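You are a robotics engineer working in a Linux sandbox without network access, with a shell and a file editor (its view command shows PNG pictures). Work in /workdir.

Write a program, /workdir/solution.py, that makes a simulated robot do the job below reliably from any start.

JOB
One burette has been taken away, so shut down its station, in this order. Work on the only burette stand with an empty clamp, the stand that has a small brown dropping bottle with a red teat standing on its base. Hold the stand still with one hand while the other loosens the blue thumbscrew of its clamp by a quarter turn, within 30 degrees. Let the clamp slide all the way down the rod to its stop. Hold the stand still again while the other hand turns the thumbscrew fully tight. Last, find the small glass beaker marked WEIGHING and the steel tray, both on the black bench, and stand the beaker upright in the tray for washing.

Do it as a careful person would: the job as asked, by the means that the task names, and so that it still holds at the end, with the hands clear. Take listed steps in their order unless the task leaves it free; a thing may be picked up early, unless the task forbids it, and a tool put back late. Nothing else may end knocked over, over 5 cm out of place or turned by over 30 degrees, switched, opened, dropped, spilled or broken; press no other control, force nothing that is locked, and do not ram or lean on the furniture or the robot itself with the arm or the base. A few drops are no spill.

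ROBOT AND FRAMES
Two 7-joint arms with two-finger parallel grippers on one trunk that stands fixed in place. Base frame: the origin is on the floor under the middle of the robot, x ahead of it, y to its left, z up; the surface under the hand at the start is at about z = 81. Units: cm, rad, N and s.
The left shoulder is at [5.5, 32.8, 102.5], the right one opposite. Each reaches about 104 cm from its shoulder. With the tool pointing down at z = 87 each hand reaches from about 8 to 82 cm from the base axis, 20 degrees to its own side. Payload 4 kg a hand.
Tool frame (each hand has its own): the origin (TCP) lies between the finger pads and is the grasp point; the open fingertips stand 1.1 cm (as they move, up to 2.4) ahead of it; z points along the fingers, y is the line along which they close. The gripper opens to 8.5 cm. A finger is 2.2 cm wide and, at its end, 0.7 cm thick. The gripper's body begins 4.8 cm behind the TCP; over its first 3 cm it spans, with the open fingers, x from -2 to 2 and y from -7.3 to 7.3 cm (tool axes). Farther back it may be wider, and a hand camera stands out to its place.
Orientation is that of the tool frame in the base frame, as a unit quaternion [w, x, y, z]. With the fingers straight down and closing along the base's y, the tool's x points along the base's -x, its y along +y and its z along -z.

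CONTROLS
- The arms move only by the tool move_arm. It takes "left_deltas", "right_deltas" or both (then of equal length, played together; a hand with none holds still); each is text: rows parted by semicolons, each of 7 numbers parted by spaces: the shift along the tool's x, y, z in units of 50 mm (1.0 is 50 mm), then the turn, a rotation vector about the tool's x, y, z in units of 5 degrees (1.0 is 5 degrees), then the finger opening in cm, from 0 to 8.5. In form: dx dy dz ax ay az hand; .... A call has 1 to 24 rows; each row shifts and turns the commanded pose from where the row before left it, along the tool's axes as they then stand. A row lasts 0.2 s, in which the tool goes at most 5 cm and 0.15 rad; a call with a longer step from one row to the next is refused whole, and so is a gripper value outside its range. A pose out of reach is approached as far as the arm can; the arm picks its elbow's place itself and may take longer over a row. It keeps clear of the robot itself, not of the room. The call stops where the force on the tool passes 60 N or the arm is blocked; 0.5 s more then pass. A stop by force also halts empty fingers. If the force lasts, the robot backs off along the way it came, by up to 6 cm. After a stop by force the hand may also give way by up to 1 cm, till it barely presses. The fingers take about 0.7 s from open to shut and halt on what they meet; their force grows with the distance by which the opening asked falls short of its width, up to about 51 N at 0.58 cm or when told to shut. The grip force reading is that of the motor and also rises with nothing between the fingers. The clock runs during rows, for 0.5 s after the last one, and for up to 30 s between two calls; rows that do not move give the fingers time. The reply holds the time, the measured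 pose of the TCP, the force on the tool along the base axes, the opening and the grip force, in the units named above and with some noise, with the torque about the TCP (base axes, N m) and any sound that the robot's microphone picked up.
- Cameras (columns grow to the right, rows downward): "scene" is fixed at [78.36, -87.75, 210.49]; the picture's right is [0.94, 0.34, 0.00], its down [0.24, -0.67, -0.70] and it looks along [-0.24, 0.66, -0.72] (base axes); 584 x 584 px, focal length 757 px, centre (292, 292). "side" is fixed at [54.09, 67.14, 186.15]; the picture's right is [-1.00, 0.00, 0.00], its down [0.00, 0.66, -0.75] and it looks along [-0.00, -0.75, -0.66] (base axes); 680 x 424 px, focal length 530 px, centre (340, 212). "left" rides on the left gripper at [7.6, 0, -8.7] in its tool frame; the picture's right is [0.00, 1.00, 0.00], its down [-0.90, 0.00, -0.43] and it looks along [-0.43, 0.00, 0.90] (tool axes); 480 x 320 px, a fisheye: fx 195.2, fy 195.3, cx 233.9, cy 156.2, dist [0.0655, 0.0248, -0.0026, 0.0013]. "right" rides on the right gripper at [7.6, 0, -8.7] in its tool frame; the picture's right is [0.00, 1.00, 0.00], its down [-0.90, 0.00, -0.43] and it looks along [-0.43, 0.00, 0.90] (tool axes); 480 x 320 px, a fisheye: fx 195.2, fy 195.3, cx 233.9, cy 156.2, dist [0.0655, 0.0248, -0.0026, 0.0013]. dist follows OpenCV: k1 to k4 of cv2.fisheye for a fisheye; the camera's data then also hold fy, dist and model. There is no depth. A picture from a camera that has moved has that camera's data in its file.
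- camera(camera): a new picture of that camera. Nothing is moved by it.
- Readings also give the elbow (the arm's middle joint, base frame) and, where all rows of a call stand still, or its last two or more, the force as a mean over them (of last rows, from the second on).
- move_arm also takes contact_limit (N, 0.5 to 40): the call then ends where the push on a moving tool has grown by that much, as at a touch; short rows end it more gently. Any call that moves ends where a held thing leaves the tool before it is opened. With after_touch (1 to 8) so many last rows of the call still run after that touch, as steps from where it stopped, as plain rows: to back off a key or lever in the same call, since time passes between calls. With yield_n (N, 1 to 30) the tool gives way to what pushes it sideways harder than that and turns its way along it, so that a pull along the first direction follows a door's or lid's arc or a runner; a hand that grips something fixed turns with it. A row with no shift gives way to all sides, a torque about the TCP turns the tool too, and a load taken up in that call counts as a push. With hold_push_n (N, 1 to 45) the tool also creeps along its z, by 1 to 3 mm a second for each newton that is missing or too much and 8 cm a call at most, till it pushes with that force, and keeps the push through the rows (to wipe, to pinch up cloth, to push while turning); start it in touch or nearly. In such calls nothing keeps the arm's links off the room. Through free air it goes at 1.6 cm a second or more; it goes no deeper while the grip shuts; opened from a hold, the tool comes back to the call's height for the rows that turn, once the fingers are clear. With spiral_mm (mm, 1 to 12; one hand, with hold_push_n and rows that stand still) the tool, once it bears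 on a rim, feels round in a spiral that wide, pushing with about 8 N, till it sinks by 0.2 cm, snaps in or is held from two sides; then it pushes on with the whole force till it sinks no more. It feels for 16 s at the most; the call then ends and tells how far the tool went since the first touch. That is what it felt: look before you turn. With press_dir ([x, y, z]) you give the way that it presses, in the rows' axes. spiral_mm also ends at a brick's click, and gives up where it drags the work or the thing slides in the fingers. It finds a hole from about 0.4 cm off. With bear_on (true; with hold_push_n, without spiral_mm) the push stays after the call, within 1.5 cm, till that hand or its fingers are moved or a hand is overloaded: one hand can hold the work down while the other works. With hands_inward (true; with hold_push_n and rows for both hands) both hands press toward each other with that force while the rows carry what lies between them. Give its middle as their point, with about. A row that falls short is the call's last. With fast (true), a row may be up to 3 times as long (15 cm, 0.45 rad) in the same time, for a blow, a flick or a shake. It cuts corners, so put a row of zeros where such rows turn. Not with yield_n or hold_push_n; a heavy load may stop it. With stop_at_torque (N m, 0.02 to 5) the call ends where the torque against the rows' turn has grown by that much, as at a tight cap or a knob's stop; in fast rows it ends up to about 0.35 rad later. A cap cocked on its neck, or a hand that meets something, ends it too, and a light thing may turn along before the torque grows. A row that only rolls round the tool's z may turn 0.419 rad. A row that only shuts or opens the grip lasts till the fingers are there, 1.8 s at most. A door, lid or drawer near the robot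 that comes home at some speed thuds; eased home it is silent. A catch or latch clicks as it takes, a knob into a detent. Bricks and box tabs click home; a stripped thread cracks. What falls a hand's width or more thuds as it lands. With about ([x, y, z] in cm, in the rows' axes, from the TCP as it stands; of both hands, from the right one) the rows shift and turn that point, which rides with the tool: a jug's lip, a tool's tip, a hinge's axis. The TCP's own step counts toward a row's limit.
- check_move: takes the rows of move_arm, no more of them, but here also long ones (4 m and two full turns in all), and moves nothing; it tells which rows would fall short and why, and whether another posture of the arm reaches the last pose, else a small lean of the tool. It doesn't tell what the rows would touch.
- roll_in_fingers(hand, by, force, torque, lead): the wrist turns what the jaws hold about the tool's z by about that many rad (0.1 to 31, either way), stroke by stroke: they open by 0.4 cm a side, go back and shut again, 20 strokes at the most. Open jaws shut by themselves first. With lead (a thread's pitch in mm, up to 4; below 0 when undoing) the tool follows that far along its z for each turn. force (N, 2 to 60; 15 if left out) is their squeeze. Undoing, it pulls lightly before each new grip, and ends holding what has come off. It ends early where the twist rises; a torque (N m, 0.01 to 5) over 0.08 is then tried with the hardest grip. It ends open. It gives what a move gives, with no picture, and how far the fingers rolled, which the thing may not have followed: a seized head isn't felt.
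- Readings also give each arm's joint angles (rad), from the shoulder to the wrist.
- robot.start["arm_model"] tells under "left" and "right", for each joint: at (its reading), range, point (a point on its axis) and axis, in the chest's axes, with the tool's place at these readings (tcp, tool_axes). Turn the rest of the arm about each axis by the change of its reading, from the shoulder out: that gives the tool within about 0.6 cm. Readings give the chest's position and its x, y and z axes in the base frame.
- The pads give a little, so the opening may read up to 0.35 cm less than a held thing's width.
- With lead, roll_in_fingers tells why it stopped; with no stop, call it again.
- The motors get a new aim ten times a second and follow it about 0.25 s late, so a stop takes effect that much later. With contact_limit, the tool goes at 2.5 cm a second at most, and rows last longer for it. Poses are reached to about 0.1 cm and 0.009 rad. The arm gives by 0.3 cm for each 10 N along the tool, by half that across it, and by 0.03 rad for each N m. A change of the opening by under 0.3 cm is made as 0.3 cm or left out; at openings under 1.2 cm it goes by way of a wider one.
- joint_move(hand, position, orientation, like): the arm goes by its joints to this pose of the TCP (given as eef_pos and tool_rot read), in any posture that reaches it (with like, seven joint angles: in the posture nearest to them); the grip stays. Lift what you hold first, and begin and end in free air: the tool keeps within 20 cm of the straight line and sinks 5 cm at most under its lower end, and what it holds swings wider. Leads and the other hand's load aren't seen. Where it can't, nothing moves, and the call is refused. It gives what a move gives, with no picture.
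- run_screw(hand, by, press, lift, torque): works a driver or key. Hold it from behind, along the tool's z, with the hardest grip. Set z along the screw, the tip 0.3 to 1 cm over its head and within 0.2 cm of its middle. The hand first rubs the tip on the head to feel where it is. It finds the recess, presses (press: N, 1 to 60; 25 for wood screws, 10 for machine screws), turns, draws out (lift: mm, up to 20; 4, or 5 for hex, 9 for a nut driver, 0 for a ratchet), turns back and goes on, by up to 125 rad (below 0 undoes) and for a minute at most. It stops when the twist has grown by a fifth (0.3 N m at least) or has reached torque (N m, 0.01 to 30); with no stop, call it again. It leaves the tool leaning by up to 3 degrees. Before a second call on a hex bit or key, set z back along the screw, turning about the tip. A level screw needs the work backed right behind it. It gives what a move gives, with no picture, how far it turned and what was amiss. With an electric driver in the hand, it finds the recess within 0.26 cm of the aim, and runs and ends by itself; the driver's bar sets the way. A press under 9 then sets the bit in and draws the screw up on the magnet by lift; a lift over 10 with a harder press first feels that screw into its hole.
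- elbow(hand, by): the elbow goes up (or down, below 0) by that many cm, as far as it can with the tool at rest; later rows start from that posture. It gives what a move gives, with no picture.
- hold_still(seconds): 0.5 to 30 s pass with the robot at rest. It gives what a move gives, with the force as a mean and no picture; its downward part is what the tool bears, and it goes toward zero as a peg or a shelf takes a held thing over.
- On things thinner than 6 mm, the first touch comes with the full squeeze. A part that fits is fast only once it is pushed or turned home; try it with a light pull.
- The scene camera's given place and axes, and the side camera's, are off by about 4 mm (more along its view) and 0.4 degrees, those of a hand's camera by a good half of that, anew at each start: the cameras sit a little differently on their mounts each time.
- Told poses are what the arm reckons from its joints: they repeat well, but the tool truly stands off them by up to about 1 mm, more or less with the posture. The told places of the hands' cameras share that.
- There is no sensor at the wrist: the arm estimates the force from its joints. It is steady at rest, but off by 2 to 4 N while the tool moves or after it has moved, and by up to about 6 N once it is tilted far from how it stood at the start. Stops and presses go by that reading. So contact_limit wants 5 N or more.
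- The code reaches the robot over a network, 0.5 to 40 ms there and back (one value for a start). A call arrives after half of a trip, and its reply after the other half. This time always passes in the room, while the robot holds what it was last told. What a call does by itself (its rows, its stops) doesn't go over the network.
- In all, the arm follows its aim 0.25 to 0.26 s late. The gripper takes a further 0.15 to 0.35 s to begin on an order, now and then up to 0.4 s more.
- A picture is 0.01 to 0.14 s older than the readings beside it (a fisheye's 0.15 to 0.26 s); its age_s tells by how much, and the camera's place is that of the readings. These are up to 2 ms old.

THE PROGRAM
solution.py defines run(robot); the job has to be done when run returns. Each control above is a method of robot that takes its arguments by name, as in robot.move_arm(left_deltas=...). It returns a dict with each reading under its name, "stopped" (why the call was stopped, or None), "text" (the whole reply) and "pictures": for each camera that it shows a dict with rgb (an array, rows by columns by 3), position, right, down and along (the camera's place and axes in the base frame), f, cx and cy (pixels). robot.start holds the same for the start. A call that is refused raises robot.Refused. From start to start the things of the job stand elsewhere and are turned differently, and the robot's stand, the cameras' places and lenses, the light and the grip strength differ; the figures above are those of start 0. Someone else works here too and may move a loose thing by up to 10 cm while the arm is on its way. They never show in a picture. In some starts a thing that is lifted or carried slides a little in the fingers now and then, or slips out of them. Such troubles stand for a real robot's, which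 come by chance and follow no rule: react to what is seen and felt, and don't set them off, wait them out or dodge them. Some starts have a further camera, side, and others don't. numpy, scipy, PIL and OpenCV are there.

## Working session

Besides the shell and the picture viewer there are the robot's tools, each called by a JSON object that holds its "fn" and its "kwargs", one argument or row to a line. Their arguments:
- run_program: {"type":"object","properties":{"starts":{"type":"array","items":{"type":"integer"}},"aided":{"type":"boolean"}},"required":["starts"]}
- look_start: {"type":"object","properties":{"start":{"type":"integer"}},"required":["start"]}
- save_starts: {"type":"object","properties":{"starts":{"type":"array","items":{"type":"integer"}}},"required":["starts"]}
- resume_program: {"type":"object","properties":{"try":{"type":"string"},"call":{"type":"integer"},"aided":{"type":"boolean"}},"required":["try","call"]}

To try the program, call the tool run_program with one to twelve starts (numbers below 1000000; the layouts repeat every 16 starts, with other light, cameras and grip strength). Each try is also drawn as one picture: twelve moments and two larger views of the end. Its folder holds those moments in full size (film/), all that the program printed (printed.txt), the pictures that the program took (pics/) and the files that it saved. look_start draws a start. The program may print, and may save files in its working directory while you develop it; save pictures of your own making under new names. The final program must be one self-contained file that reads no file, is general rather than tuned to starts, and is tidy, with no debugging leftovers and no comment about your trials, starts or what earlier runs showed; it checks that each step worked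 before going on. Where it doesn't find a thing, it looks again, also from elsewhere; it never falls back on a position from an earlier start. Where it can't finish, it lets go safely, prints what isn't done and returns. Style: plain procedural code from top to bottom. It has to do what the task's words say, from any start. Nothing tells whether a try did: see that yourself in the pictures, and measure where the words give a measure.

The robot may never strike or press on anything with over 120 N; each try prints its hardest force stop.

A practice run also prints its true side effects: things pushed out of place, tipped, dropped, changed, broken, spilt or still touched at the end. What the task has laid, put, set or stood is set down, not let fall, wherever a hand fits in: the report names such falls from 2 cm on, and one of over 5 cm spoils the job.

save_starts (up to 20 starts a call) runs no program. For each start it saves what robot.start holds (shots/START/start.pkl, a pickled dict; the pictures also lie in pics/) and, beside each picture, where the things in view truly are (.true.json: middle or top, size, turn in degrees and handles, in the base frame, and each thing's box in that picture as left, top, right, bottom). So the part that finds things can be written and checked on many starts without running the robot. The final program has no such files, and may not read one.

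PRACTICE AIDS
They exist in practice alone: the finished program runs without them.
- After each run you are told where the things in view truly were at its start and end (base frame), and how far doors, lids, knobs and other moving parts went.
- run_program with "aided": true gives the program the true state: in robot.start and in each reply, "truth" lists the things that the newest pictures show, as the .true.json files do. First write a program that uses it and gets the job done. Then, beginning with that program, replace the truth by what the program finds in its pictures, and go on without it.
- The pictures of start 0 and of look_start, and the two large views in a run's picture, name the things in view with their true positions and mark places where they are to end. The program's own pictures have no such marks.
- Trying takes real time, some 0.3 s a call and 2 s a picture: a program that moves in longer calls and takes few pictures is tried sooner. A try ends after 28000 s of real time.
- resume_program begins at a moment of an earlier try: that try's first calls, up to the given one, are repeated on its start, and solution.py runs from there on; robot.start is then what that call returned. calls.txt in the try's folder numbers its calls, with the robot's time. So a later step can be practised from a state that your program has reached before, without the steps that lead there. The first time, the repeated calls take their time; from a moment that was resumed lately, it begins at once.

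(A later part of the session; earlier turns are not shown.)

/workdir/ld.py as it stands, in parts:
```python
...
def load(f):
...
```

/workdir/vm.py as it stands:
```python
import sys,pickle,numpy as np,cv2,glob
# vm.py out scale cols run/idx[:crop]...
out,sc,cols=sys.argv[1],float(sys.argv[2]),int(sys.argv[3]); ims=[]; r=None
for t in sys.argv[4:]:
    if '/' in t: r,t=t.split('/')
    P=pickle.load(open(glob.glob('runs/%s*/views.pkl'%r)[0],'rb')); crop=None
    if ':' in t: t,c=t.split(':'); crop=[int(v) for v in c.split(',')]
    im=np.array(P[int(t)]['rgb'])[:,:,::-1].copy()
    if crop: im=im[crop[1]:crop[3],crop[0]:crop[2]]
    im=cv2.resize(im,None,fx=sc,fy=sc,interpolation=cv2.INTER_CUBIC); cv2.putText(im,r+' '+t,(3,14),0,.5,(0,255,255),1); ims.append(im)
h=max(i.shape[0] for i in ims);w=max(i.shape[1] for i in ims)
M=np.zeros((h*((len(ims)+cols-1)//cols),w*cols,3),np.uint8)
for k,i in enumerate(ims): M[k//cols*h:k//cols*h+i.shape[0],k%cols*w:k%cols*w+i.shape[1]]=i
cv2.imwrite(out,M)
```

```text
truly, at the start (base frame, cm): burette stand middle [73.2, 15.6, 111.9], turned -90.0 degrees; third stand thumbscrew middle [68.0, 17.6, 134.4], turned to 0.0 degrees (shut 0.0, open 180.0); third stand burette clamp middle [71.5, 16.8, 134.4], slid to -0.0 (shut 0.0, open 43.0); weighing beaker middle [35.4, 18.0, 84.0], turned 78.0 degrees; steel tray top [42.0, -10.0, 81.3], turned -90.0 degrees; small glass funnel middle [45.0, -35.0, 86.1], turned -90.0 degrees; steel tray middle [42.0, -10.0, 83.1], turned -90.0 degrees; upturned acid burette clamp lever middle [68.9, -25.0, 134.4], turned to -0.5 degrees (shut 0.0, open 35.0); third stand free clamp lever middle [69.0, 23.1, 134.4], turned to -12.0 degrees (shut 0.0, open 35.0); acid burette stopcock middle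 [66.6, 61.2, 119.9], turned to 0.0 degrees (shut 0.0, open 90.0); alkali burette clamp lever middle [68.9, 44.2, 136.7], turned to -0.5 degrees (shut 0.0, open 35.0); fourth stand thumbscrew middle [68.0, -16.6, 134.1], turned to -0.0 degrees (shut 0.0, open 180.0); second stand thumbscrew middle [68.0, 51.3, 136.7], turned to 0.0 degrees (shut 0.0, open 180.0); fourth stand burette clamp middle [71.5, -16.7, 134.1], slid to 0.0 (shut 0.0, open 42.0); dropping bottle middle [81.0, 38.6, 118.0], turned -128.0 degrees; upturned acid burette middle [69.0, -28.7, 147.0], turned 91.0 degrees
truly, at the end (base frame, cm): burette stand middle [73.2, 15.6, 111.9], turned -90.0 degrees; third stand thumbscrew middle [68.0, 16.2, 91.4], turned to 0.1 degrees (shut 0.0, open 180.0); third stand burette clamp middle [71.5, 15.4, 91.4], slid to 43.0 (shut 0.0, open 43.0); weighing beaker middle [42.1, -9.6, 84.4], turned 33.0 degrees; steel tray top [42.0, -10.0, 81.3], turned -90.0 degrees; steel tray middle [42.0, -10.0, 83.1], turned -90.0 degrees; small glass funnel middle [45.0, -35.0, 86.1], turned -90.0 degrees; upturned alkali burette clamp lever middle [68.9, 7.3, 91.4], turned to -12.0 degrees (shut 0.0, open 35.0); upturned acid burette clamp lever middle [68.9, -25.0, 134.4], turned to -0.5 degrees (shut 0.0, open 35.0); fourth stand thumbscrew middle [68.0, -16.6, 134.1], turned to -0.0 degrees (shut 0.0, open 180.0); burette stand middle [73.2, -14.7, 111.7], turned -90.0 degrees; fourth stand burette clamp middle [71.5, -16.7, 134.1], slid to 0.0 (shut 0.0, open 42.0); upturned acid burette middle [69.0, -28.7, 147.0], turned 91.0 degrees; beaker middle [80.3, -35.8, 116.7], turned -122.0 degrees; amber alkali burette clamp lever middle [68.9, -8.7, 133.9], turned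 to -0.5 degrees (shut 0.0, open 35.0); third stand free clamp lever middle [68.9, 21.8, 91.4], turned to -12.0 degrees (shut 0.0, open 35.0)
truly, parts that move: third stand thumbscrew turns from 0 (shut) to 180 (open) degrees: 0 at the start, 0 to 105.2 on the way, 0.1 at the end; third stand burette clamp slides from 0 (shut) to 430 (open) mm: -0 at the start, -0 to 430 on the way, 430 at the end; upturned acid burette clamp lever turns from 0 (shut) to 35 (open) degrees: -0.5 at the start, -0.5 to -0.5 on the way, -0.5 at the end; third stand free clamp lever turns from 0 (shut) to 35 (open) degrees: -12 at the start, -12 to -12 on the way, -12 at the end; acid burette stopcock turns from 0 (shut) to 90 (open) degrees: 0 at the start, 0 to 0 on the way, 0 at the end; alkali burette clamp lever turns from 0 (shut) to 35 (open) degrees: -0.5 at the start, -0.5 to -0.5 on the way, -0.5 at the end; fourth stand thumbscrew turns from 0 (shut) to 180 (open) degrees: -0 at the start, -0 to -0 on the way, -0 at the end; second stand thumbscrew turns from 0 (shut) to 180 (open) degrees: 0 at the start, 0 to 0 on the way, 0 at the end
The station is shut down and the beaker stands in the tray.

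start 22: the program ran to its end; ended at 144 s after 80 calls; force stops 0; side effects: none; picture: runs/013_start22/film.png
truly, at the start (base frame, cm): burette stand middle [78.2, 5.6, 111.9], turned -90.0 degrees; third stand thumbscrew middle [73.0, 7.6, 134.4], turned to 0.0 degrees (shut 0.0, open 180.0); third stand burette clamp middle [76.5, 6.8, 134.4], slid to -0.0 (shut 0.0, open 43.0); weighing beaker middle [52.3, 12.3, 84.0], turned -145.0 degrees; steel tray top [47.0, -20.0, 81.3], turned -90.0 degrees; small glass funnel middle [50.0, -45.0, 86.1], turned -90.0 degrees; steel tray middle [47.0, -20.0, 83.1], turned -90.0 degrees; acid burette stopcock middle [71.6, 51.2, 119.9], turned to 0.0 degrees (shut 0.0, open 90.0); fourth stand thumbscrew middle [73.0, -26.6, 134.1], turned to -0.0 degrees (shut 0.0, open 180.0); upturned acid burette clamp lever middle [73.9, -35.0, 134.4], turned to -0.5 degrees (shut 0.0, open 35.0); second stand thumbscrew middle [73.0, 41.3, 136.7], turned to 0.0 degrees (shut 0.0, open 180.0); alkali burette clamp lever middle [73.9, 34.2, 136.7], turned to -0.5 degrees (shut 0.0, open 35.0); amber alkali burette clamp lever middle [73.9, -18.7, 133.9], turned to -0.5 degrees (shut 0.0, open 35.0)
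truly, at the end (base frame, cm): burette stand middle [78.1, 5.5, 111.9], turned -89.0 degrees; third stand thumbscrew middle [72.9, 6.1, 91.4], turned to 0.0 degrees (shut 0.0, open 180.0); third stand burette clamp middle [76.4, 5.3, 91.4], slid to 43.0 (shut 0.0, open 43.0); weighing beaker middle [47.1, -20.1, 84.4], turned 169.0 degrees; steel tray top [47.0, -20.0, 81.3], turned -90.0 degrees; steel tray middle [47.0, -20.0, 83.1], turned -90.0 degrees; small glass funnel middle [50.0, -45.0, 86.1], turned -90.0 degrees; upturned acid burette clamp lever middle [73.9, -35.0, 134.4], turned to -0.5 degrees (shut 0.0, open 35.0); fourth stand thumbscrew middle [73.0, -26.6, 134.1], turned to -0.0 degrees (shut 0.0, open 180.0); upturned alkali burette clamp lever middle [73.9, -2.8, 91.4], turned to -12.0 degrees (shut 0.0, open 35.0); fourth stand burette clamp middle [76.5, -26.7, 134.1], slid to 0.0 (shut 0.0, open 42.0); burette stand middle [78.2, -24.7, 111.7], turned -90.0 degrees; upturned acid burette middle [74.0, -38.7, 147.0], turned 91.0 degrees; beaker middle [85.3, -45.8, 116.7], turned -122.0 degrees; amber alkali burette clamp lever middle [73.9, -18.7, 133.9], turned to -0.5 degrees (shut 0.0, open 35.0); reagent bottle middle [87.6, -39.9, 123.5], turned -136.0 degrees
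truly, parts that move: third stand thumbscrew turns from 0 (shut) to 180 (open) degrees: 0 at the start, 0 to 103.6 on the way, 0 at the end; third stand burette clamp slides from 0 (shut) to 430 (open) mm: -0 at the start, -0 to 430 on the way, 430 at the end; acid burette stopcock turns from 0 (shut) to 90 (open) degrees: 0 at the start, 0 to 0 on the way, 0 at the end; fourth stand thumbscrew turns from 0 (shut) to 180 (open) degrees: -0 at the start, -0 to -0 on the way, -0 at the end; upturned acid burette clamp lever turns from 0 (shut) to 35 (open) degrees: -0.5 at the start, -0.5 to -0.5 on the way, -0.5 at the end; second stand thumbscrew turns from 0 (shut) to 180 (open) degrees: 0 at the start, 0 to 0 on the way, 0 at the end; alkali burette clamp lever turns from 0 (shut) to 35 (open) degrees: -0.5 at the start, -0.5 to -0.5 on the way, -0.5 at the end; amber alkali burette clamp lever turns from 0 (shut) to 35 (open) degrees: -0.5 at the start, -0.5 to -0.5 on the way, -0.5 at the end
The station is shut down and the beaker stands in the tray.

start 24: the program ran to its end; ended at 146 s after 78 calls; force stops 0; side effects: none; picture: runs/013_start24/film.png
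truly, at the start (base frame, cm): burette stand middle [73.2, 10.6, 111.9], turned -90.0 degrees; third stand thumbscrew middle [68.0, 12.6, 134.4], turned to 0.0 degrees (shut 0.0, open 180.0); third stand burette clamp middle [71.5, 11.8, 134.4], slid to -0.0 (shut 0.0, open 43.0); weighing beaker middle [41.7, 28.1, 84.0], turned -138.0 degrees; steel tray top [42.0, -15.0, 81.3], turned -90.0 degrees; small glass funnel middle [45.0, -40.0, 86.1], turned -90.0 degrees; alkali burette pinch bead middle [69.0, 37.6, 120.5], slid to -0.0 (shut 0.0, open 0.2); steel tray middle [42.0, -15.0, 83.1], turned -90.0 degrees; upturned acid burette clamp lever middle [68.9, -30.0, 134.4], turned to -0.5 degrees (shut 0.0, open 35.0); fourth stand thumbscrew middle [68.0, -21.6, 134.1], turned to -0.0 degrees (shut 0.0, open 180.0); alkali burette clamp lever middle [68.9, 39.2, 136.7], turned to -0.5 degrees (shut 0.0, open 35.0); third stand free clamp lever middle [69.0, 18.1, 134.4], turned to -12.0 degrees (shut 0.0, open 35.0); fourth stand burette clamp middle [71.5, -21.7, 134.1], slid to 0.0 (shut 0.0, open 42.0); amber alkali burette clamp lever middle [68.9, -13.7, 133.9], turned to -0.5 degrees (shut 0.0, open 35.0); second stand burette clamp middle [71.5, 46.4, 136.7], slid to 0.0 (shut 0.0, open 45.0); acid burette clamp lever middle [68.9, 53.8, 136.6], turned to -0.6 degrees (shut 0.0, open 35.0)
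truly, at the end (base frame, cm): burette stand middle [73.2, 10.6, 111.9], turned -90.0 degrees; third stand thumbscrew middle [68.0, 11.2, 91.4], turned to 0.0 degrees (shut 0.0, open 180.0); third stand burette clamp middle [71.5, 10.4, 91.4], slid to 43.0 (shut 0.0, open 43.0); weighing beaker middle [42.1, -15.0, 84.4], turned 179.0 degrees; steel tray top [42.0, -15.0, 81.3], turned -90.0 degrees; steel tray middle [42.0, -15.0, 83.1], turned -90.0 degrees; small glass funnel middle [45.0, -40.0, 86.1], turned -90.0 degrees; upturned alkali burette clamp lever middle [68.9, 2.3, 91.4], turned to -12.0 degrees (shut 0.0, open 35.0); upturned acid burette clamp lever middle [68.9, -30.0, 134.4], turned to -0.5 degrees (shut 0.0, open 35.0); fourth stand thumbscrew middle [68.0, -21.6, 134.1], turned to -0.0 degrees (shut 0.0, open 180.0); burette stand middle [73.2, -19.7, 111.7], turned -90.0 degrees; fourth stand burette clamp middle [71.5, -21.7, 134.1], slid to 0.0 (shut 0.0, open 42.0); upturned acid burette middle [69.0, -33.7, 147.0], turned 91.0 degrees; beaker middle [80.3, -40.8, 116.7], turned -122.0 degrees; amber alkali burette clamp lever middle [68.9, -13.7, 133.9], turned to -0.5 degrees (shut 0.0, open 35.0); third stand free clamp lever middle [68.9, 16.7, 91.4], turned to -12.0 degrees (shut 0.0, open 35.0)
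truly, parts that move: third stand thumbscrew turns from 0 (shut) to 180 (open) degrees: 0 at the start, 0 to 104 on the way, 0 at the end; third stand burette clamp slides from 0 (shut) to 430 (open) mm: -0 at the start, -0 to 430 on the way, 430 at the end; alkali burette pinch bead slides from 0 (shut) to 2 (open) mm: -0 at the start, -0 to -0 on the way, -0 at the end; upturned acid burette clamp lever turns from 0 (shut) to 35 (open) degrees: -0.5 at the start, -0.5 to -0.5 on the way, -0.5 at the end; fourth stand thumbscrew turns from 0 (shut) to 180 (open) degrees: -0 at the start, -0 to -0 on the way, -0 at the end; alkali burette clamp lever turns from 0 (shut) to 35 (open) degrees: -0.5 at the start, -0.5 to -0.5 on the way, -0.5 at the end; third stand free clamp lever turns from 0 (shut) to 35 (open) degrees: -12 at the start, -12 to -12 on the way, -12 at the end; fourth stand burette clamp slides from 0 (shut) to 420 (open) mm: 0 at the start, 0 to 0 on the way, 0 at the end
The station is shut down and the beaker stands in the tray.

start 25: the program ran to its end; ended at 146 s after 78 calls; force stops 0; side effects: none; picture: runs/013_start25/film.png
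truly, at the start (base frame, cm): burette stand middle [73.2, 5.6, 111.9], turned -90.0 degrees; third stand thumbscrew middle [68.0, 7.6, 134.4], turned to 0.0 degrees (shut 0.0, open 180.0); third stand burette clamp middle [71.5, 6.8, 134.4], slid to -0.0 (shut 0.0, open 43.0); weighing beaker middle [54.7, 20.2, 84.0], turned 72.0 degrees; steel tray top [42.0, -20.0, 81.3], turned -90.0 degrees; alkali burette pinch bead middle [69.0, 32.6, 120.5], slid to -0.0 (shut 0.0, open 0.2); small glass funnel middle [45.0, -45.0, 86.1], turned -90.0 degrees; steel tray middle [42.0, -20.0, 83.1], turned -90.0 degrees; fourth stand thumbscrew middle [68.0, -26.6, 134.1], turned to -0.0 degrees (shut 0.0, open 180.0); upturned acid burette clamp lever middle [68.9, -35.0, 134.4], turned to -0.5 degrees (shut 0.0, open 35.0); alkali burette clamp lever middle [68.9, 34.2, 136.7], turned to -0.5 degrees (shut 0.0, open 35.0); second stand thumbscrew middle [68.0, 41.3, 136.7], turned to 0.0 degrees (shut 0.0, open 180.0); amber alkali burette clamp lever middle [68.9, -18.7, 133.9], turned to -0.5 degrees (shut 0.0, open 35.0); fourth stand burette clamp middle [71.5, -26.7, 134.1], slid to 0.0 (shut 0.0, open 42.0); acid burette clamp lever middle [68.9, 48.8, 136.6], turned to -0.6 degrees (shut 0.0, open 35.0); second stand burette clamp middle [71.5, 41.4, 136.7], slid to 0.0 (shut 0.0, open 45.0)
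truly, at the end (base frame, cm): burette stand middle [73.2, 5.6, 111.9], turned -90.0 degrees; third stand thumbscrew middle [68.0, 6.2, 91.4], turned to 0.0 degrees (shut 0.0, open 180.0); third stand burette clamp middle [71.5, 5.4, 91.4], slid to 43.0 (shut 0.0, open 43.0); weighing beaker middle [42.1, -20.0, 84.4], turned 27.0 degrees; steel tray top [42.0, -20.0, 81.3], turned -90.0 degrees; steel tray middle [42.0, -20.0, 83.1], turned -90.0 degrees; small glass funnel middle [45.0, -45.0, 86.1], turned -90.0 degrees; upturned alkali burette clamp lever middle [68.9, -2.7, 91.4], turned to -12.0 degrees (shut 0.0, open 35.0); upturned acid burette clamp lever middle [68.9, -35.0, 134.4], turned to -0.5 degrees (shut 0.0, open 35.0); fourth stand thumbscrew middle [68.0, -26.6, 134.1], turned to -0.0 degrees (shut 0.0, open 180.0); burette stand middle [73.2, -24.7, 111.7], turned -90.0 degrees; fourth stand burette clamp middle [71.5, -26.7, 134.1], slid to 0.0 (shut 0.0, open 42.0); upturned acid burette middle [69.0, -38.7, 147.0], turned 91.0 degrees; beaker middle [80.3, -45.8, 116.7], turned -122.0 degrees; amber alkali burette clamp lever middle [68.9, -18.7, 133.9], turned to -0.5 degrees (shut 0.0, open 35.0); third stand free clamp lever middle [68.9, 11.7, 91.4], turned to -12.0 degrees (shut 0.0, open 35.0)
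truly, parts that move: third stand thumbscrew turns from 0 (shut) to 180 (open) degrees: 0 at the start, 0 to 104.3 on the way, 0 at the end; third stand burette clamp slides from 0 (shut) to 430 (open) mm: -0 at the start, -0 to 430 on the way, 430 at the end; alkali burette pinch bead slides from 0 (shut) to 2 (open) mm: -0 at the start, -0 to -0 on the way, -0 at the end; fourth stand thumbscrew turns from 0 (shut) to 180 (open) degrees: -0 at the start, -0 to -0 on the way, -0 at the end; upturned acid burette clamp lever turns from 0 (shut) to 35 (open) degrees: -0.5 at the start, -0.5 to -0.5 on the way, -0.5 at the end; alkali burette clamp lever turns from 0 (shut) to 35 (open) degrees: -0.5 at the start, -0.5 to -0.5 on the way, -0.5 at the end; second stand thumbscrew turns from 0 (shut) to 180 (open) degrees: 0 at the start, 0 to 0 on the way, 0 at the end; amber alkali burette clamp lever turns from 0 (shut) to 35 (open) degrees: -0.5 at the start, -0.5 to -0.5 on the way, -0.5 at the end
The station is shut down and the beaker stands in the tray.

start 26: the program ran to its end; ended at 147 s after 78 calls; force stops 0; side effects: none; picture: runs/013_start26/film.png
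truly, at the start (base frame, cm): burette stand middle [73.2, 5.6, 111.9], turned -90.0 degrees; third stand thumbscrew middle [68.0, 7.6, 134.4], turned to 0.0 degrees (shut 0.0, open 180.0); third stand burette clamp middle [71.5, 6.8, 134.4], slid to -0.0 (shut 0.0, open 43.0); weighing beaker middle [47.2, 18.7, 84.0], turned -77.0 degrees; steel tray top [42.0, -20.0, 81.3], turned -90.0 degrees; alkali burette pinch bead middle [69.0, 32.6, 120.5], slid to -0.0 (shut 0.0, open 0.2); small glass funnel middle [45.0, -45.0, 86.1], turned -90.0 degrees; steel tray middle [42.0, -20.0, 83.1], turned -90.0 degrees; acid burette stopcock middle [66.6, 51.2, 119.9], turned to 0.0 degrees (shut 0.0, open 90.0); fourth stand thumbscrew middle [68.0, -26.6, 134.1], turned to -0.0 degrees (shut 0.0, open 180.0); upturned acid burette clamp lever middle [68.9, -35.0, 134.4], turned to -0.5 degrees (shut 0.0, open 35.0); alkali burette clamp lever middle [68.9, 34.2, 136.7], turned to -0.5 degrees (shut 0.0, open 35.0); second stand thumbscrew middle [68.0, 41.3, 136.7], turned to 0.0 degrees (shut 0.0, open 180.0); amber alkali burette clamp lever middle [68.9, -18.7, 133.9], turned to -0.5 degrees (shut 0.0, open 35.0); fourth stand burette clamp middle [71.5, -26.7, 134.1], slid to 0.0 (shut 0.0, open 42.0); acid burette clamp lever middle [68.9, 48.8, 136.6], turned to -0.6 degrees (shut 0.0, open 35.0)
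truly, at the end (base frame, cm): burette stand middle [73.2, 5.6, 111.9], turned -90.0 degrees; third stand thumbscrew middle [68.0, 6.2, 91.4], turned to 0.0 degrees (shut 0.0, open 180.0); third stand burette clamp middle [71.5, 5.4, 91.4], slid to 43.0 (shut 0.0, open 43.0); weighing beaker middle [42.2, -19.8, 84.4], turned -121.0 degrees; steel tray top [42.0, -20.0, 81.3], turned -90.0 degrees; steel tray middle [42.0, -20.0, 83.1], turned -90.0 degrees; small glass funnel middle [45.0, -45.0, 86.1], turned -90.0 degrees; upturned alkali burette clamp lever middle [68.9, -2.7, 91.4], turned to -12.0 degrees (shut 0.0, open 35.0); upturned acid burette clamp lever middle [68.9, -35.0, 134.4], turned to -0.5 degrees (shut 0.0, open 35.0); fourth stand thumbscrew middle [68.0, -26.6, 134.1], turned to -0.0 degrees (shut 0.0, open 180.0); burette stand middle [73.2, -24.7, 111.7], turned -90.0 degrees; fourth stand burette clamp middle [71.5, -26.7, 134.1], slid to 0.0 (shut 0.0, open 42.0); upturned acid burette middle [69.0, -38.7, 147.0], turned 91.0 degrees; beaker middle [80.3, -45.8, 116.7], turned -122.0 degrees; amber alkali burette clamp lever middle [68.9, -18.7, 133.9], turned to -0.5 degrees (shut 0.0, open 35.0); third stand free clamp lever middle [68.9, 11.8, 91.4], turned to -12.0 degrees (shut 0.0, open 35.0)
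truly, parts that move: third stand thumbscrew turns from 0 (shut) to 180 (open) degrees: 0 at the start, 0 to 104 on the way, 0 at the end; third stand burette clamp slides from 0 (shut) to 430 (open) mm: -0 at the start, -0 to 430 on the way, 430 at the end; alkali burette pinch bead slides from 0 (shut) to 2 (open) mm: -0 at the start, -0 to -0 on the way, -0 at the end; acid burette stopcock turns from 0 (shut) to 90 (open) degrees: 0 at the start, 0 to 0 on the way, 0 at the end; fourth stand thumbscrew turns from 0 (shut) to 180 (open) degrees: -0 at the start, -0 to -0 on the way, -0 at the end; upturned acid burette clamp lever turns from 0 (shut) to 35 (open) degrees: -0.5 at the start, -0.5 to -0.5 on the way, -0.5 at the end; alkali burette clamp lever turns from 0 (shut) to 35 (open) degrees: -0.5 at the start, -0.5 to -0.5 on the way, -0.5 at the end; second stand thumbscrew turns from 0 (shut) to 180 (open) degrees: 0 at the start, 0 to 0 on the way, 0 at the end
The station is shut down and the beaker stands in the tray.

start 27: the program ran to its end; ended at 145 s after 78 calls; force stops 0; side effects: none; picture: runs/013_start27/film.png
truly, at the start (base frame, cm): burette stand middle [73.2, 10.6, 111.9], turned -90.0 degrees; third stand thumbscrew middle [68.0, 12.6, 134.4], turned to 0.0 degrees (shut 0.0, open 180.0); third stand burette clamp middle [71.5, 11.8, 134.4], slid to -0.0 (shut 0.0, open 43.0); weighing beaker middle [37.1, 26.4, 84.0], turned 60.0 degrees; steel tray top [42.0, -15.0, 81.3], turned -90.0 degrees; small glass funnel middle [45.0, -40.0, 86.1], turned -90.0 degrees; steel tray middle [42.0, -15.0, 83.1], turned -90.0 degrees; acid burette stopcock middle [66.6, 56.2, 119.9], turned to 0.0 degrees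 (shut 0.0, open 90.0); upturned acid burette clamp lever middle [68.9, -30.0, 134.4], turned to -0.5 degrees (shut 0.0, open 35.0); fourth stand thumbscrew middle [68.0, -21.6, 134.1], turned to -0.0 degrees (shut 0.0, open 180.0); alkali burette clamp lever middle [68.9, 39.2, 136.7], turned to -0.5 degrees (shut 0.0, open 35.0); second stand thumbscrew middle [68.0, 46.3, 136.7], turned to 0.0 degrees (shut 0.0, open 180.0); third stand free clamp lever middle [69.0, 18.1, 134.4], turned to -12.0 degrees (shut 0.0, open 35.0); fourth stand burette clamp middle [71.5, -21.7, 134.1], slid to 0.0 (shut 0.0, open 42.0); amber alkali burette clamp lever middle [68.9, -13.7, 133.9], turned to -0.5 degrees (shut 0.0, open 35.0); second stand burette clamp middle [71.5, 46.4, 136.7], slid to 0.0 (shut 0.0, open 45.0)
truly, at the end (base frame, cm): burette stand middle [73.2, 10.6, 111.9], turned -90.0 degrees; third stand thumbscrew middle [68.0, 11.2, 91.4], turned to 0.2 degrees (shut 0.0, open 180.0); third stand burette clamp middle [71.5, 10.4, 91.4], slid to 43.0 (shut 0.0, open 43.0); weighing beaker middle [42.0, -15.0, 84.4], turned 15.0 degrees; steel tray top [42.0, -15.0, 81.3], turned -90.0 degrees; steel tray middle [42.0, -15.0, 83.1], turned -90.0 degrees; small glass funnel middle [45.0, -40.0, 86.1], turned -90.0 degrees; upturned alkali burette clamp lever middle [68.9, 2.3, 91.4], turned to -12.0 degrees (shut 0.0, open 35.0); upturned acid burette clamp lever middle [68.9, -30.0, 134.4], turned to -0.5 degrees (shut 0.0, open 35.0); fourth stand thumbscrew middle [68.0, -21.6, 134.1], turned to -0.0 degrees (shut 0.0, open 180.0); burette stand middle [73.2, -19.7, 111.7], turned -90.0 degrees; fourth stand burette clamp middle [71.5, -21.7, 134.1],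 slid to 0.0 (shut 0.0, open 42.0); upturned acid burette middle [69.0, -33.7, 147.0], turned 91.0 degrees; beaker middle [80.3, -40.8, 116.7], turned -122.0 degrees; amber alkali burette clamp lever middle [68.9, -13.7, 133.9], turned to -0.5 degrees (shut 0.0, open 35.0); third stand free clamp lever middle [68.9, 16.8, 91.4], turned to -12.0 degrees (shut 0.0, open 35.0)
truly, parts that move: third stand thumbscrew turns from 0 (shut) to 180 (open) degrees: 0 at the start, 0 to 103.3 on the way, 0.2 at the end; third stand burette clamp slides from 0 (shut) to 430 (open) mm: -0 at the start, -0 to 430 on the way, 430 at the end; acid burette stopcock turns from 0 (shut) to 90 (open) degrees: 0 at the start, 0 to 0 on the way, 0 at the end; upturned acid burette clamp lever turns from 0 (shut) to 35 (open) degrees: -0.5 at the start, -0.5 to -0.5 on the way, -0.5 at the end; fourth stand thumbscrew turns from 0 (shut) to 180 (open) degrees: -0 at the start, -0 to -0 on the way, -0 at the end; alkali burette clamp lever turns from 0 (shut) to 35 (open) degrees: -0.5 at the start, -0.5 to -0.5 on the way, -0.5 at the end; second stand thumbscrew turns from 0 (shut) to 180 (open) degrees: 0 at the start, 0 to 0 on the way, 0 at the end; third stand free clamp lever turns from 0 (shut) to 35 (open) degrees: -12 at the start, -12 to -12 on the way, -12 at the end
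The station is shut down and the beaker stands in the tray.

start 29: the program ran to its end; ended at 143 s after 78 calls; force stops 0; side effects: none; picture: runs/013_start29/film.png
truly, at the start (base frame, cm): burette stand middle [68.2, 10.6, 111.9], turned -90.0 degrees; third stand thumbscrew middle [63.0, 12.6, 134.4], turned to 0.0 degrees (shut 0.0, open 180.0); third stand burette clamp middle [66.5, 11.8, 134.4], slid to -0.0 (shut 0.0, open 43.0); weighing beaker middle [54.3, 20.5, 84.0], turned 16.0 degrees; steel tray top [37.0, -15.0, 81.3], turned -90.0 degrees; alkali burette pinch bead middle [64.0, 37.6, 120.5], slid to -0.0 (shut 0.0, open 0.2); small glass funnel middle [40.0, -40.0, 86.1], turned -90.0 degrees; acid burette stopcock middle [61.6, 56.2, 119.9], turned to 0.0 degrees (shut 0.0, open 90.0); upturned acid burette clamp lever middle [63.9, -30.0, 134.4], turned to -0.5 degrees (shut 0.0, open 35.0); fourth stand thumbscrew middle [63.0, -21.6, 134.1], turned to -0.0 degrees (shut 0.0, open 180.0); steel tray middle [37.0, -15.0, 83.1], turned -90.0 degrees; alkali burette clamp lever middle [63.9, 39.2, 136.7], turned to -0.5 degrees (shut 0.0, open 35.0); third stand free clamp lever middle [64.0, 18.1, 134.4], turned to -12.0 degrees (shut 0.0, open 35.0); fourth stand burette clamp middle [66.5, -21.7, 134.1], slid to 0.0 (shut 0.0, open 42.0); beaker middle [75.3, -40.8, 116.7], turned -122.0 degrees; dropping bottle middle [76.0, 33.6, 118.0], turned -128.0 degrees
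truly, at the end (base frame, cm): burette stand middle [68.2, 10.6, 111.9], turned -90.0 degrees; third stand thumbscrew middle [63.0, 11.2, 91.4], turned to 0.0 degrees (shut 0.0, open 180.0); third stand burette clamp middle [66.5, 10.4, 91.4], slid to 43.0 (shut 0.0, open 43.0); weighing beaker middle [37.2, -14.6, 84.4], turned -29.0 degrees; steel tray top [37.0, -15.0, 81.3], turned -90.0 degrees; steel tray middle [37.0, -15.0, 83.1], turned -90.0 degrees; small glass funnel middle [40.0, -40.0, 86.1], turned -90.0 degrees; upturned alkali burette clamp lever middle [63.9, 2.3, 91.4], turned to -12.0 degrees (shut 0.0, open 35.0); upturned acid burette clamp lever middle [63.9, -30.0, 134.4], turned to -0.5 degrees (shut 0.0, open 35.0); fourth stand thumbscrew middle [63.0, -21.6, 134.1], turned to -0.0 degrees (shut 0.0, open 180.0); burette stand middle [68.2, -19.7, 111.7], turned -90.0 degrees; fourth stand burette clamp middle [66.5, -21.7, 134.1], slid to 0.0 (shut 0.0, open 42.0); upturned acid burette middle [64.0, -33.7, 147.0], turned 91.0 degrees; beaker middle [75.3, -40.8, 116.7], turned -122.0 degrees; amber alkali burette clamp lever middle [63.9, -13.7, 133.9], turned to -0.5 degrees (shut 0.0, open 35.0); third stand free clamp lever middle [63.9, 16.7, 91.4], turned to -12.0 degrees (shut 0.0, open 35.0)
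truly, parts that move: third stand thumbscrew turns from 0 (shut) to 180 (open) degrees: 0 at the start, 0 to 104.9 on the way, 0 at the end; third stand burette clamp slides from 0 (shut) to 430 (open) mm: -0 at the start, -0 to 430 on the way, 430 at the end; alkali burette pinch bead slides from 0 (shut) to 2 (open) mm: -0 at the start, -0 to -0 on the way, -0 at the end; acid burette stopcock turns from 0 (shut) to 90 (open) degrees: 0 at the start, 0 to 0 on the way, 0 at the end; upturned acid burette clamp lever turns from 0 (shut) to 35 (open) degrees: -0.5 at the start, -0.5 to -0.5 on the way, -0.5 at the end; fourth stand thumbscrew turns from 0 (shut) to 180 (open) degrees: -0 at the start, -0 to -0 on the way, -0 at the end; alkali burette clamp lever turns from 0 (shut) to 35 (open) degrees: -0.5 at the start, -0.5 to -0.5 on the way, -0.5 at the end; third stand free clamp lever turns from 0 (shut) to 35 (open) degrees: -12 at the start, -12 to -12 on the way, -12 at the end
The station is shut down and the beaker stands in the tray.

start 30: the program ran to its end; ended at 142 s after 81 calls; force stops 0; side effects: none; picture: runs/013_start30/film.png
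truly, at the start (base frame, cm): burette stand middle [73.2, 15.6, 111.9], turned -90.0 degrees; third stand thumbscrew middle [68.0, 17.6, 134.4], turned to 0.0 degrees (shut 0.0, open 180.0); third stand burette clamp middle [71.5, 16.8, 134.4], slid to -0.0 (shut 0.0, open 43.0); weighing beaker middle [40.5, 7.5, 84.0], turned -36.0 degrees; steel tray top [42.0, -10.0, 81.3], turned -90.0 degrees; small glass funnel middle [45.0, -35.0, 86.1], turned -90.0 degrees; steel tray middle [42.0, -10.0, 83.1], turned -90.0 degrees; upturned acid burette clamp lever middle [68.9, -25.0, 134.4], turned to -0.5 degrees (shut 0.0, open 35.0); third stand free clamp lever middle [69.0, 23.1, 134.4], turned to -12.0 degrees (shut 0.0, open 35.0); acid burette stopcock middle [66.6, 61.2, 119.9], turned to 0.0 degrees (shut 0.0, open 90.0); alkali burette clamp lever middle [68.9, 44.2, 136.7], turned to -0.5 degrees (shut 0.0, open 35.0); fourth stand thumbscrew middle [68.0, -16.6, 134.1], turned to -0.0 degrees (shut 0.0, open 180.0); second stand thumbscrew middle [68.0, 51.3, 136.7], turned to 0.0 degrees (shut 0.0, open 180.0); beaker middle [80.3, -35.8, 116.7], turned -122.0 degrees; fourth stand burette clamp middle [71.5, -16.7, 134.1], slid to 0.0 (shut 0.0, open 42.0); dropping bottle middle [81.0, 38.6, 118.0], turned -128.0 degrees
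truly, at the end (base frame, cm): burette stand middle [73.2, 15.6, 111.9], turned -90.0 degrees; third stand thumbscrew middle [68.0, 16.2, 91.4], turned to 0.0 degrees (shut 0.0, open 180.0); third stand burette clamp middle [71.5, 15.4, 91.4], slid to 43.0 (shut 0.0, open 43.0); weighing beaker middle [49.6, 4.9, 84.0], turned -35.0 degrees; steel tray top [42.1, -9.9, 81.3], turned -90.0 degrees; small glass funnel middle [45.0, -35.0, 86.1], turned -90.0 degrees; steel tray middle [42.1, -9.9, 83.1], turned -90.0 degrees; upturned acid burette clamp lever middle [68.9, -25.0, 134.4], turned to -0.5 degrees (shut 0.0, open 35.0); burette stand middle [73.2, -14.7, 111.7], turned -90.0 degrees; fourth stand thumbscrew middle [68.0, -16.6, 134.1], turned to -0.0 degrees (shut 0.0, open 180.0); fourth stand burette clamp middle [71.5, -16.7, 134.1], slid to 0.0 (shut 0.0, open 42.0); upturned acid burette middle [69.0, -28.7, 147.0], turned 91.0 degrees; beaker middle [80.3, -35.8, 116.7], turned -122.0 degrees; right cupboard left drawer middle [49.2, -0.7, 63.2], slid to 1.4 (shut 0.0, open 36.0); amber alkali burette clamp lever middle [68.9, -8.7, 133.9], turned to -0.5 degrees (shut 0.0, open 35.0); record sheet middle [57.5, -67.5, 81.0], its own corners [[43.2, -56.2, 81.0], [42.1, -77.2, 81.0], [71.8, -78.8, 81.0], [72.9, -57.8, 81.0]], 100% lying open
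truly, parts that move: third stand thumbscrew turns from 0 (shut) to 180 (open) degrees: 0 at the start, 0 to 103.4 on the way, 0 at the end; third stand burette clamp slides from 0 (shut) to 430 (open) mm: -0 at the start, -0 to 430 on the way, 430 at the end; upturned acid burette clamp lever turns from 0 (shut) to 35 (open) degrees: -0.5 at the start, -0.5 to -0.5 on the way, -0.5 at the end; third stand free clamp lever turns from 0 (shut) to 35 (open) degrees: -12 at the start, -12 to -12 on the way, -12 at the end; acid burette stopcock turns from 0 (shut) to 90 (open) degrees: 0 at the start, 0 to 0 on the way, 0 at the end; alkali burette clamp lever turns from 0 (shut) to 35 (open) degrees: -0.5 at the start, -0.5 to -0.5 on the way, -0.5 at the end; fourth stand thumbscrew turns from 0 (shut) to 180 (open) degrees: -0 at the start, -0 to -0 on the way, -0 at the end; second stand thumbscrew turns from 0 (shut) to 180 (open) degrees: 0 at the start, 0 to 0 on the way, 0 at the end
Stopped: the left hand did not get to [ 41. -32.  91.]. Not done: stand the beaker in the tray.

start 31: the program ran to its end; ended at 142 s after 78 calls; force stops 0; side effects: none; picture: runs/013_start31/film.png
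truly, at the start (base frame, cm): burette stand middle [68.2, 5.6, 111.9], turned -90.0 degrees; third stand thumbscrew middle [63.0, 7.6, 134.4], turned to 0.0 degrees (shut 0.0, open 180.0); third stand burette clamp middle [66.5, 6.8, 134.4], slid to -0.0 (shut 0.0, open 43.0); weighing beaker middle [39.8, 11.8, 84.0], turned -157.0 degrees; steel tray top [37.0, -20.0, 81.3], turned -90.0 degrees; alkali burette pinch bead middle [64.0, 32.6, 120.5], slid to -0.0 (shut 0.0, open 0.2); acid burette stopcock middle [61.6, 51.2, 119.9], turned to 0.0 degrees (shut 0.0, open 90.0); small glass funnel middle [40.0, -45.0, 86.1], turned -90.0 degrees; steel tray middle [37.0, -20.0, 83.1], turned -90.0 degrees; fourth stand thumbscrew middle [63.0, -26.6, 134.1], turned to -0.0 degrees (shut 0.0, open 180.0); upturned acid burette clamp lever middle [63.9, -35.0, 134.4], turned to -0.5 degrees (shut 0.0, open 35.0); alkali burette clamp lever middle [63.9, 34.2, 136.7], turned to -0.5 degrees (shut 0.0, open 35.0); second stand thumbscrew middle [63.0, 41.3, 136.7], turned to 0.0 degrees (shut 0.0, open 180.0); fourth stand burette clamp middle [66.5, -26.7, 134.1], slid to 0.0 (shut 0.0, open 42.0); amber alkali burette clamp lever middle [63.9, -18.7, 133.9], turned to -0.5 degrees (shut 0.0, open 35.0); second stand burette clamp middle [66.5, 41.4, 136.7], slid to 0.0 (shut 0.0, open 45.0)
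truly, at the end (base frame, cm): burette stand middle [68.2, 5.6, 111.9], turned -90.0 degrees; third stand thumbscrew middle [63.0, 6.2, 91.4], turned to 0.0 degrees (shut 0.0, open 180.0); third stand burette clamp middle [66.5, 5.4, 91.4], slid to 43.0 (shut 0.0, open 43.0); weighing beaker middle [37.3, -20.0, 84.4], turned 158.0 degrees; steel tray top [37.0, -20.0, 81.3], turned -90.0 degrees; steel tray middle [37.0, -20.0, 83.1], turned -90.0 degrees; small glass funnel middle [40.0, -45.0, 86.1], turned -90.0 degrees; upturned alkali burette clamp lever middle [63.9, -2.7, 91.4], turned to -12.0 degrees (shut 0.0, open 35.0); upturned acid burette clamp lever middle [63.9, -35.0, 134.4], turned to -0.5 degrees (shut 0.0, open 35.0); right cupboard left drawer middle [44.2, -10.7, 63.2], slid to 1.4 (shut 0.0, open 36.0); fourth stand thumbscrew middle [63.0, -26.6, 134.1], turned to -0.0 degrees (shut 0.0, open 180.0); burette stand middle [68.2, -24.7, 111.7], turned -90.0 degrees; fourth stand burette clamp middle [66.5, -26.7, 134.1], slid to 0.0 (shut 0.0, open 42.0); upturned acid burette middle [64.0, -38.7, 147.0], turned 91.0 degrees; beaker middle [75.3, -45.8, 116.7], turned -122.0 degrees; amber alkali burette clamp lever middle [63.9, -18.7, 133.9], turned to -0.5 degrees (shut 0.0, open 35.0)
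truly, parts that move: third stand thumbscrew turns from 0 (shut) to 180 (open) degrees: 0 at the start, 0 to 104.6 on the way, 0 at the end; third stand burette clamp slides from 0 (shut) to 430 (open) mm: -0 at the start, -0 to 430 on the way, 430 at the end; alkali burette pinch bead slides from 0 (shut) to 2 (open) mm: -0 at the start, -0 to -0 on the way, -0 at the end; acid burette stopcock turns from 0 (shut) to 90 (open) degrees: 0 at the start, 0 to 0 on the way, 0 at the end; fourth stand thumbscrew turns from 0 (shut) to 180 (open) degrees: -0 at the start, -0 to -0 on the way, -0 at the end; upturned acid burette clamp lever turns from 0 (shut) to 35 (open) degrees: -0.5 at the start, -0.5 to -0.5 on the way, -0.5 at the end; alkali burette clamp lever turns from 0 (shut) to 35 (open) degrees: -0.5 at the start, -0.5 to -0.5 on the way, -0.5 at the end; second stand thumbscrew turns from 0 (shut) to 180 (open) degrees: 0 at the start, 0 to 0 on the way, 0 at the end
The station is shut down and the beaker stands in the tray.
```

```bash
cd /workdir; sed -n '/find_tray/,$p' runs/013_start30/log.txt | cut -c1-270; python3 - <<'E'
import pickle
print(len(pickle.load(open('/workdir/runs/013_start30/views.pkl','rb'))))
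E
python3 vm.py v/a.png 1.3 3 013_start30/15 17 18 
```

```text
    find_tray -> ([41.9  -9.85 89.75], 0.91)
    find_rims -> (([40.38  7.51 81.  ], 0.90), ([ 45.23 -31.81  81.  ], 0.32), ([32.18 -2.19 81.  ], 0.15))
r t=120.0 n=7 p=[ 39.85 -33.86 117.96] z=[ 0.36  0.61 -0.71] e=[-0.05 -0.01 -0.04] 0.004 F=[3.2, -1.1, 0.9] M=[0.02, 0.51, 0.25] w=8.53 q=[-0.8 -0.  -0.1  1.7  2.4 -1.6 -1.3]   
l t=122.1 n=8 p=[38.36  7.36 91.81] z=[ 0.26 -0.   -0.97] e=[ 0.06 -0.15 -0.02] 0.007 F=[1.1, 1.1, 0.9] M=[-0.13, 0.2, -0.01] w=8.48 q=[-0.1  0.7 -1.4  2.  -2.1 -1.2  1.4]   
PIC 17 left [([68.0, 16.2, 91.4], 0.0), ([49.6, 4.9, 84.0], 0), ([42.0, -10.0, 83.1], 0)]
    find_rims -> (([45.82  5.88 81.  ], 1.00), ([45.42 -0.92 81.  ], 0.19), ([41.68  3.72 81.  ], 0.11))
l t=123.7 n=4 p=[42.08  5.94 91.25] z=[ 0.47  0.   -0.88] e=[0.01 0.06 0.09] 0.004 F=[-2.7, -0.1, -0.9] M=[0.1, -0.46, -0.1] w=8.48 q=[ 0.1  0.7 -1.2  2.1 -1.8 -1.1  1.2]   
PIC 18 left [([68.0, 16.2, 91.4], 0.0), ([49.6, 4.9, 84.0], 0), ([42.0, -10.0, 83.1], 0)]
    find_rims -> (([49.48  4.87 81.  ], 1.00), ([58.58  7.32 81.  ], 0.13), ([37.7 -1.1 81. ], 0.13))
l t=125.1 n=3 p=[45.74  4.86 91.12] z=[ 0.47 -0.   -0.88] e=[ 0.01 -0.01 -0.04] 0.007 F=[-2.7, 1.3, -0.6] M=[-0.36, -0.51, -0.13] w=8.48 q=[ 0.1  0.7 -1.2  2.  -1.8 -1.1  1.2]   
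PIC 19 left [([68.0, 16.2, 91.4], 0.0), ([49.6, 4.9, 84.0], 0), ([42.0, -10.0, 83.1], 0)]
    find_rims -> (([49.56  4.78 81.  ], 1.00), ([46.19 -1.03 81.  ], 0.19), ([59.83  7.88 81.  ], 0.18))
l t=126.4 n=3 p=[46.47  4.73 89.86] z=[ 0.47  0.   -0.88] e=[-0.04 -0.05  0.02] 0.004 F=[-1.1, 0.3, -1.5] M=[0.03, -0.27, 0.12] w=8.48 q=[ 0.1  0.8 -1.2  2.  -1.8 -1.1  1.2]   
l t=129.4 n=14 p=[48.71  4.67 85.77] z=[ 0.47 -0.   -0.88] e=[-0.85 -0.11  1.67] 0.004 F=[-1.4, -0.6, 1.5] M=[0.09, -0.09, 0.08] w=8.53 q=[ 0.1  0.8 -1.1  2.  -1.6 -1.1  1.2] {'contact_limit': 7} stopped in row 12 (left hand): the force on the tool changed by as much as
l t=130.2 n=1 p=[48.72  4.72 85.81] z=[ 0.47 -0.01 -0.88] e=[0.01 0.05 0.04] 0.004 F=[-1.6, -1.3, 1.3] M=[0.07, -0.24, 0.05] w=8.53 q=[ 0.1  0.8 -1.1  2.  -1.6 -1.1  1.2]   
l t=131.9 n=6 p=[44.93  4.69 92.8 ] z=[ 0.47 -0.   -0.88] e=[-0.03 -0.08 -0.07] 0.004 F=[0.9, 0.4, -2.3] M=[-0.03, -0.11, -0.01] w=8.48 q=[ 0.1  0.7 -1.2  2.  -1.8 -1.1  1.3]   
l t=133.0 n=3 p=[45.78  4.85 91.2 ] z=[ 0.47  0.   -0.88] e=[-0.03  0.07  0.04] 0.004 F=[-1.1, -0.3, -1.1] M=[-0.19, -0.22, 0.11] w=8.48 q=[ 0.1  0.7 -1.2  2.  -1.8 -1.1  1.2]   
PIC 20 left [([68.0, 16.2, 91.4], 0.0), ([49.6, 4.9, 84.0], 0), ([42.0, -9.9, 83.1], 0)]
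    find_rims -> (([49.57  4.81 81.  ], 1.00), ([59.78  7.91 81.  ], 0.19), ([44.52 -0.93 81.  ], 0.18))
l t=134.4 n=3 p=[46.55  4.78 89.75] z=[ 0.47  0.   -0.88] e=[ 0.04 -0.03 -0.09] 0.004 F=[-1.5, 1.5, -1.6] M=[-0.15, -0.31, -0.01] w=8.48 q=[ 0.1  0.8 -1.2  2.  -1.8 -1.1  1.2]   
l t=137.2 n=13 p=[48.74  4.73 85.79] z=[ 0.47 -0.   -0.88] e=[-0.83 -0.08  1.69] 0.006 F=[-1.4, 0.1, -0.4] M=[0.0, -0.32, 0.12] w=8.53 q=[ 0.1  0.8 -1.1  2.  -1.6 -1.1  1.2] {'contact_limit': 7} stopped in row 12 (left hand): the force on the tool changed by as much as 
l t=138.0 n=1 p=[48.68  4.8  85.79] z=[ 0.47 -0.   -0.88] e=[-0.06  0.07  0.  ] 0.002 F=[-1.1, 0.1, 0.6] M=[-0.08, -0.35, 0.11] w=8.53 q=[ 0.1  0.8 -1.1  2.  -1.6 -1.1  1.2]   
l t=139.7 n=6 p=[44.92  4.76 92.83] z=[ 0.47 -0.   -0.88] e=[-0.   -0.07 -0.02] 0.004 F=[0.2, -0.2, -1.7] M=[0.13, -0.03, -0.01] w=8.48 q=[ 0.1  0.7 -1.2  2.  -1.8 -1.1  1.3]   
    pick_up -> False
l t=142.3 n=12 p=[ 41.71 -29.96  91.03] z=[ 0.47  0.   -0.88] e=[ 0.23  1.85 -0.13] 0.004 F=[-1.0, 1.1, -0.3] M=[-0.1, -0.25, -0.1] w=8.48 q=[ 1.   1.2 -0.9  0.7 -1.8 -1.5  1.5]   
21
```

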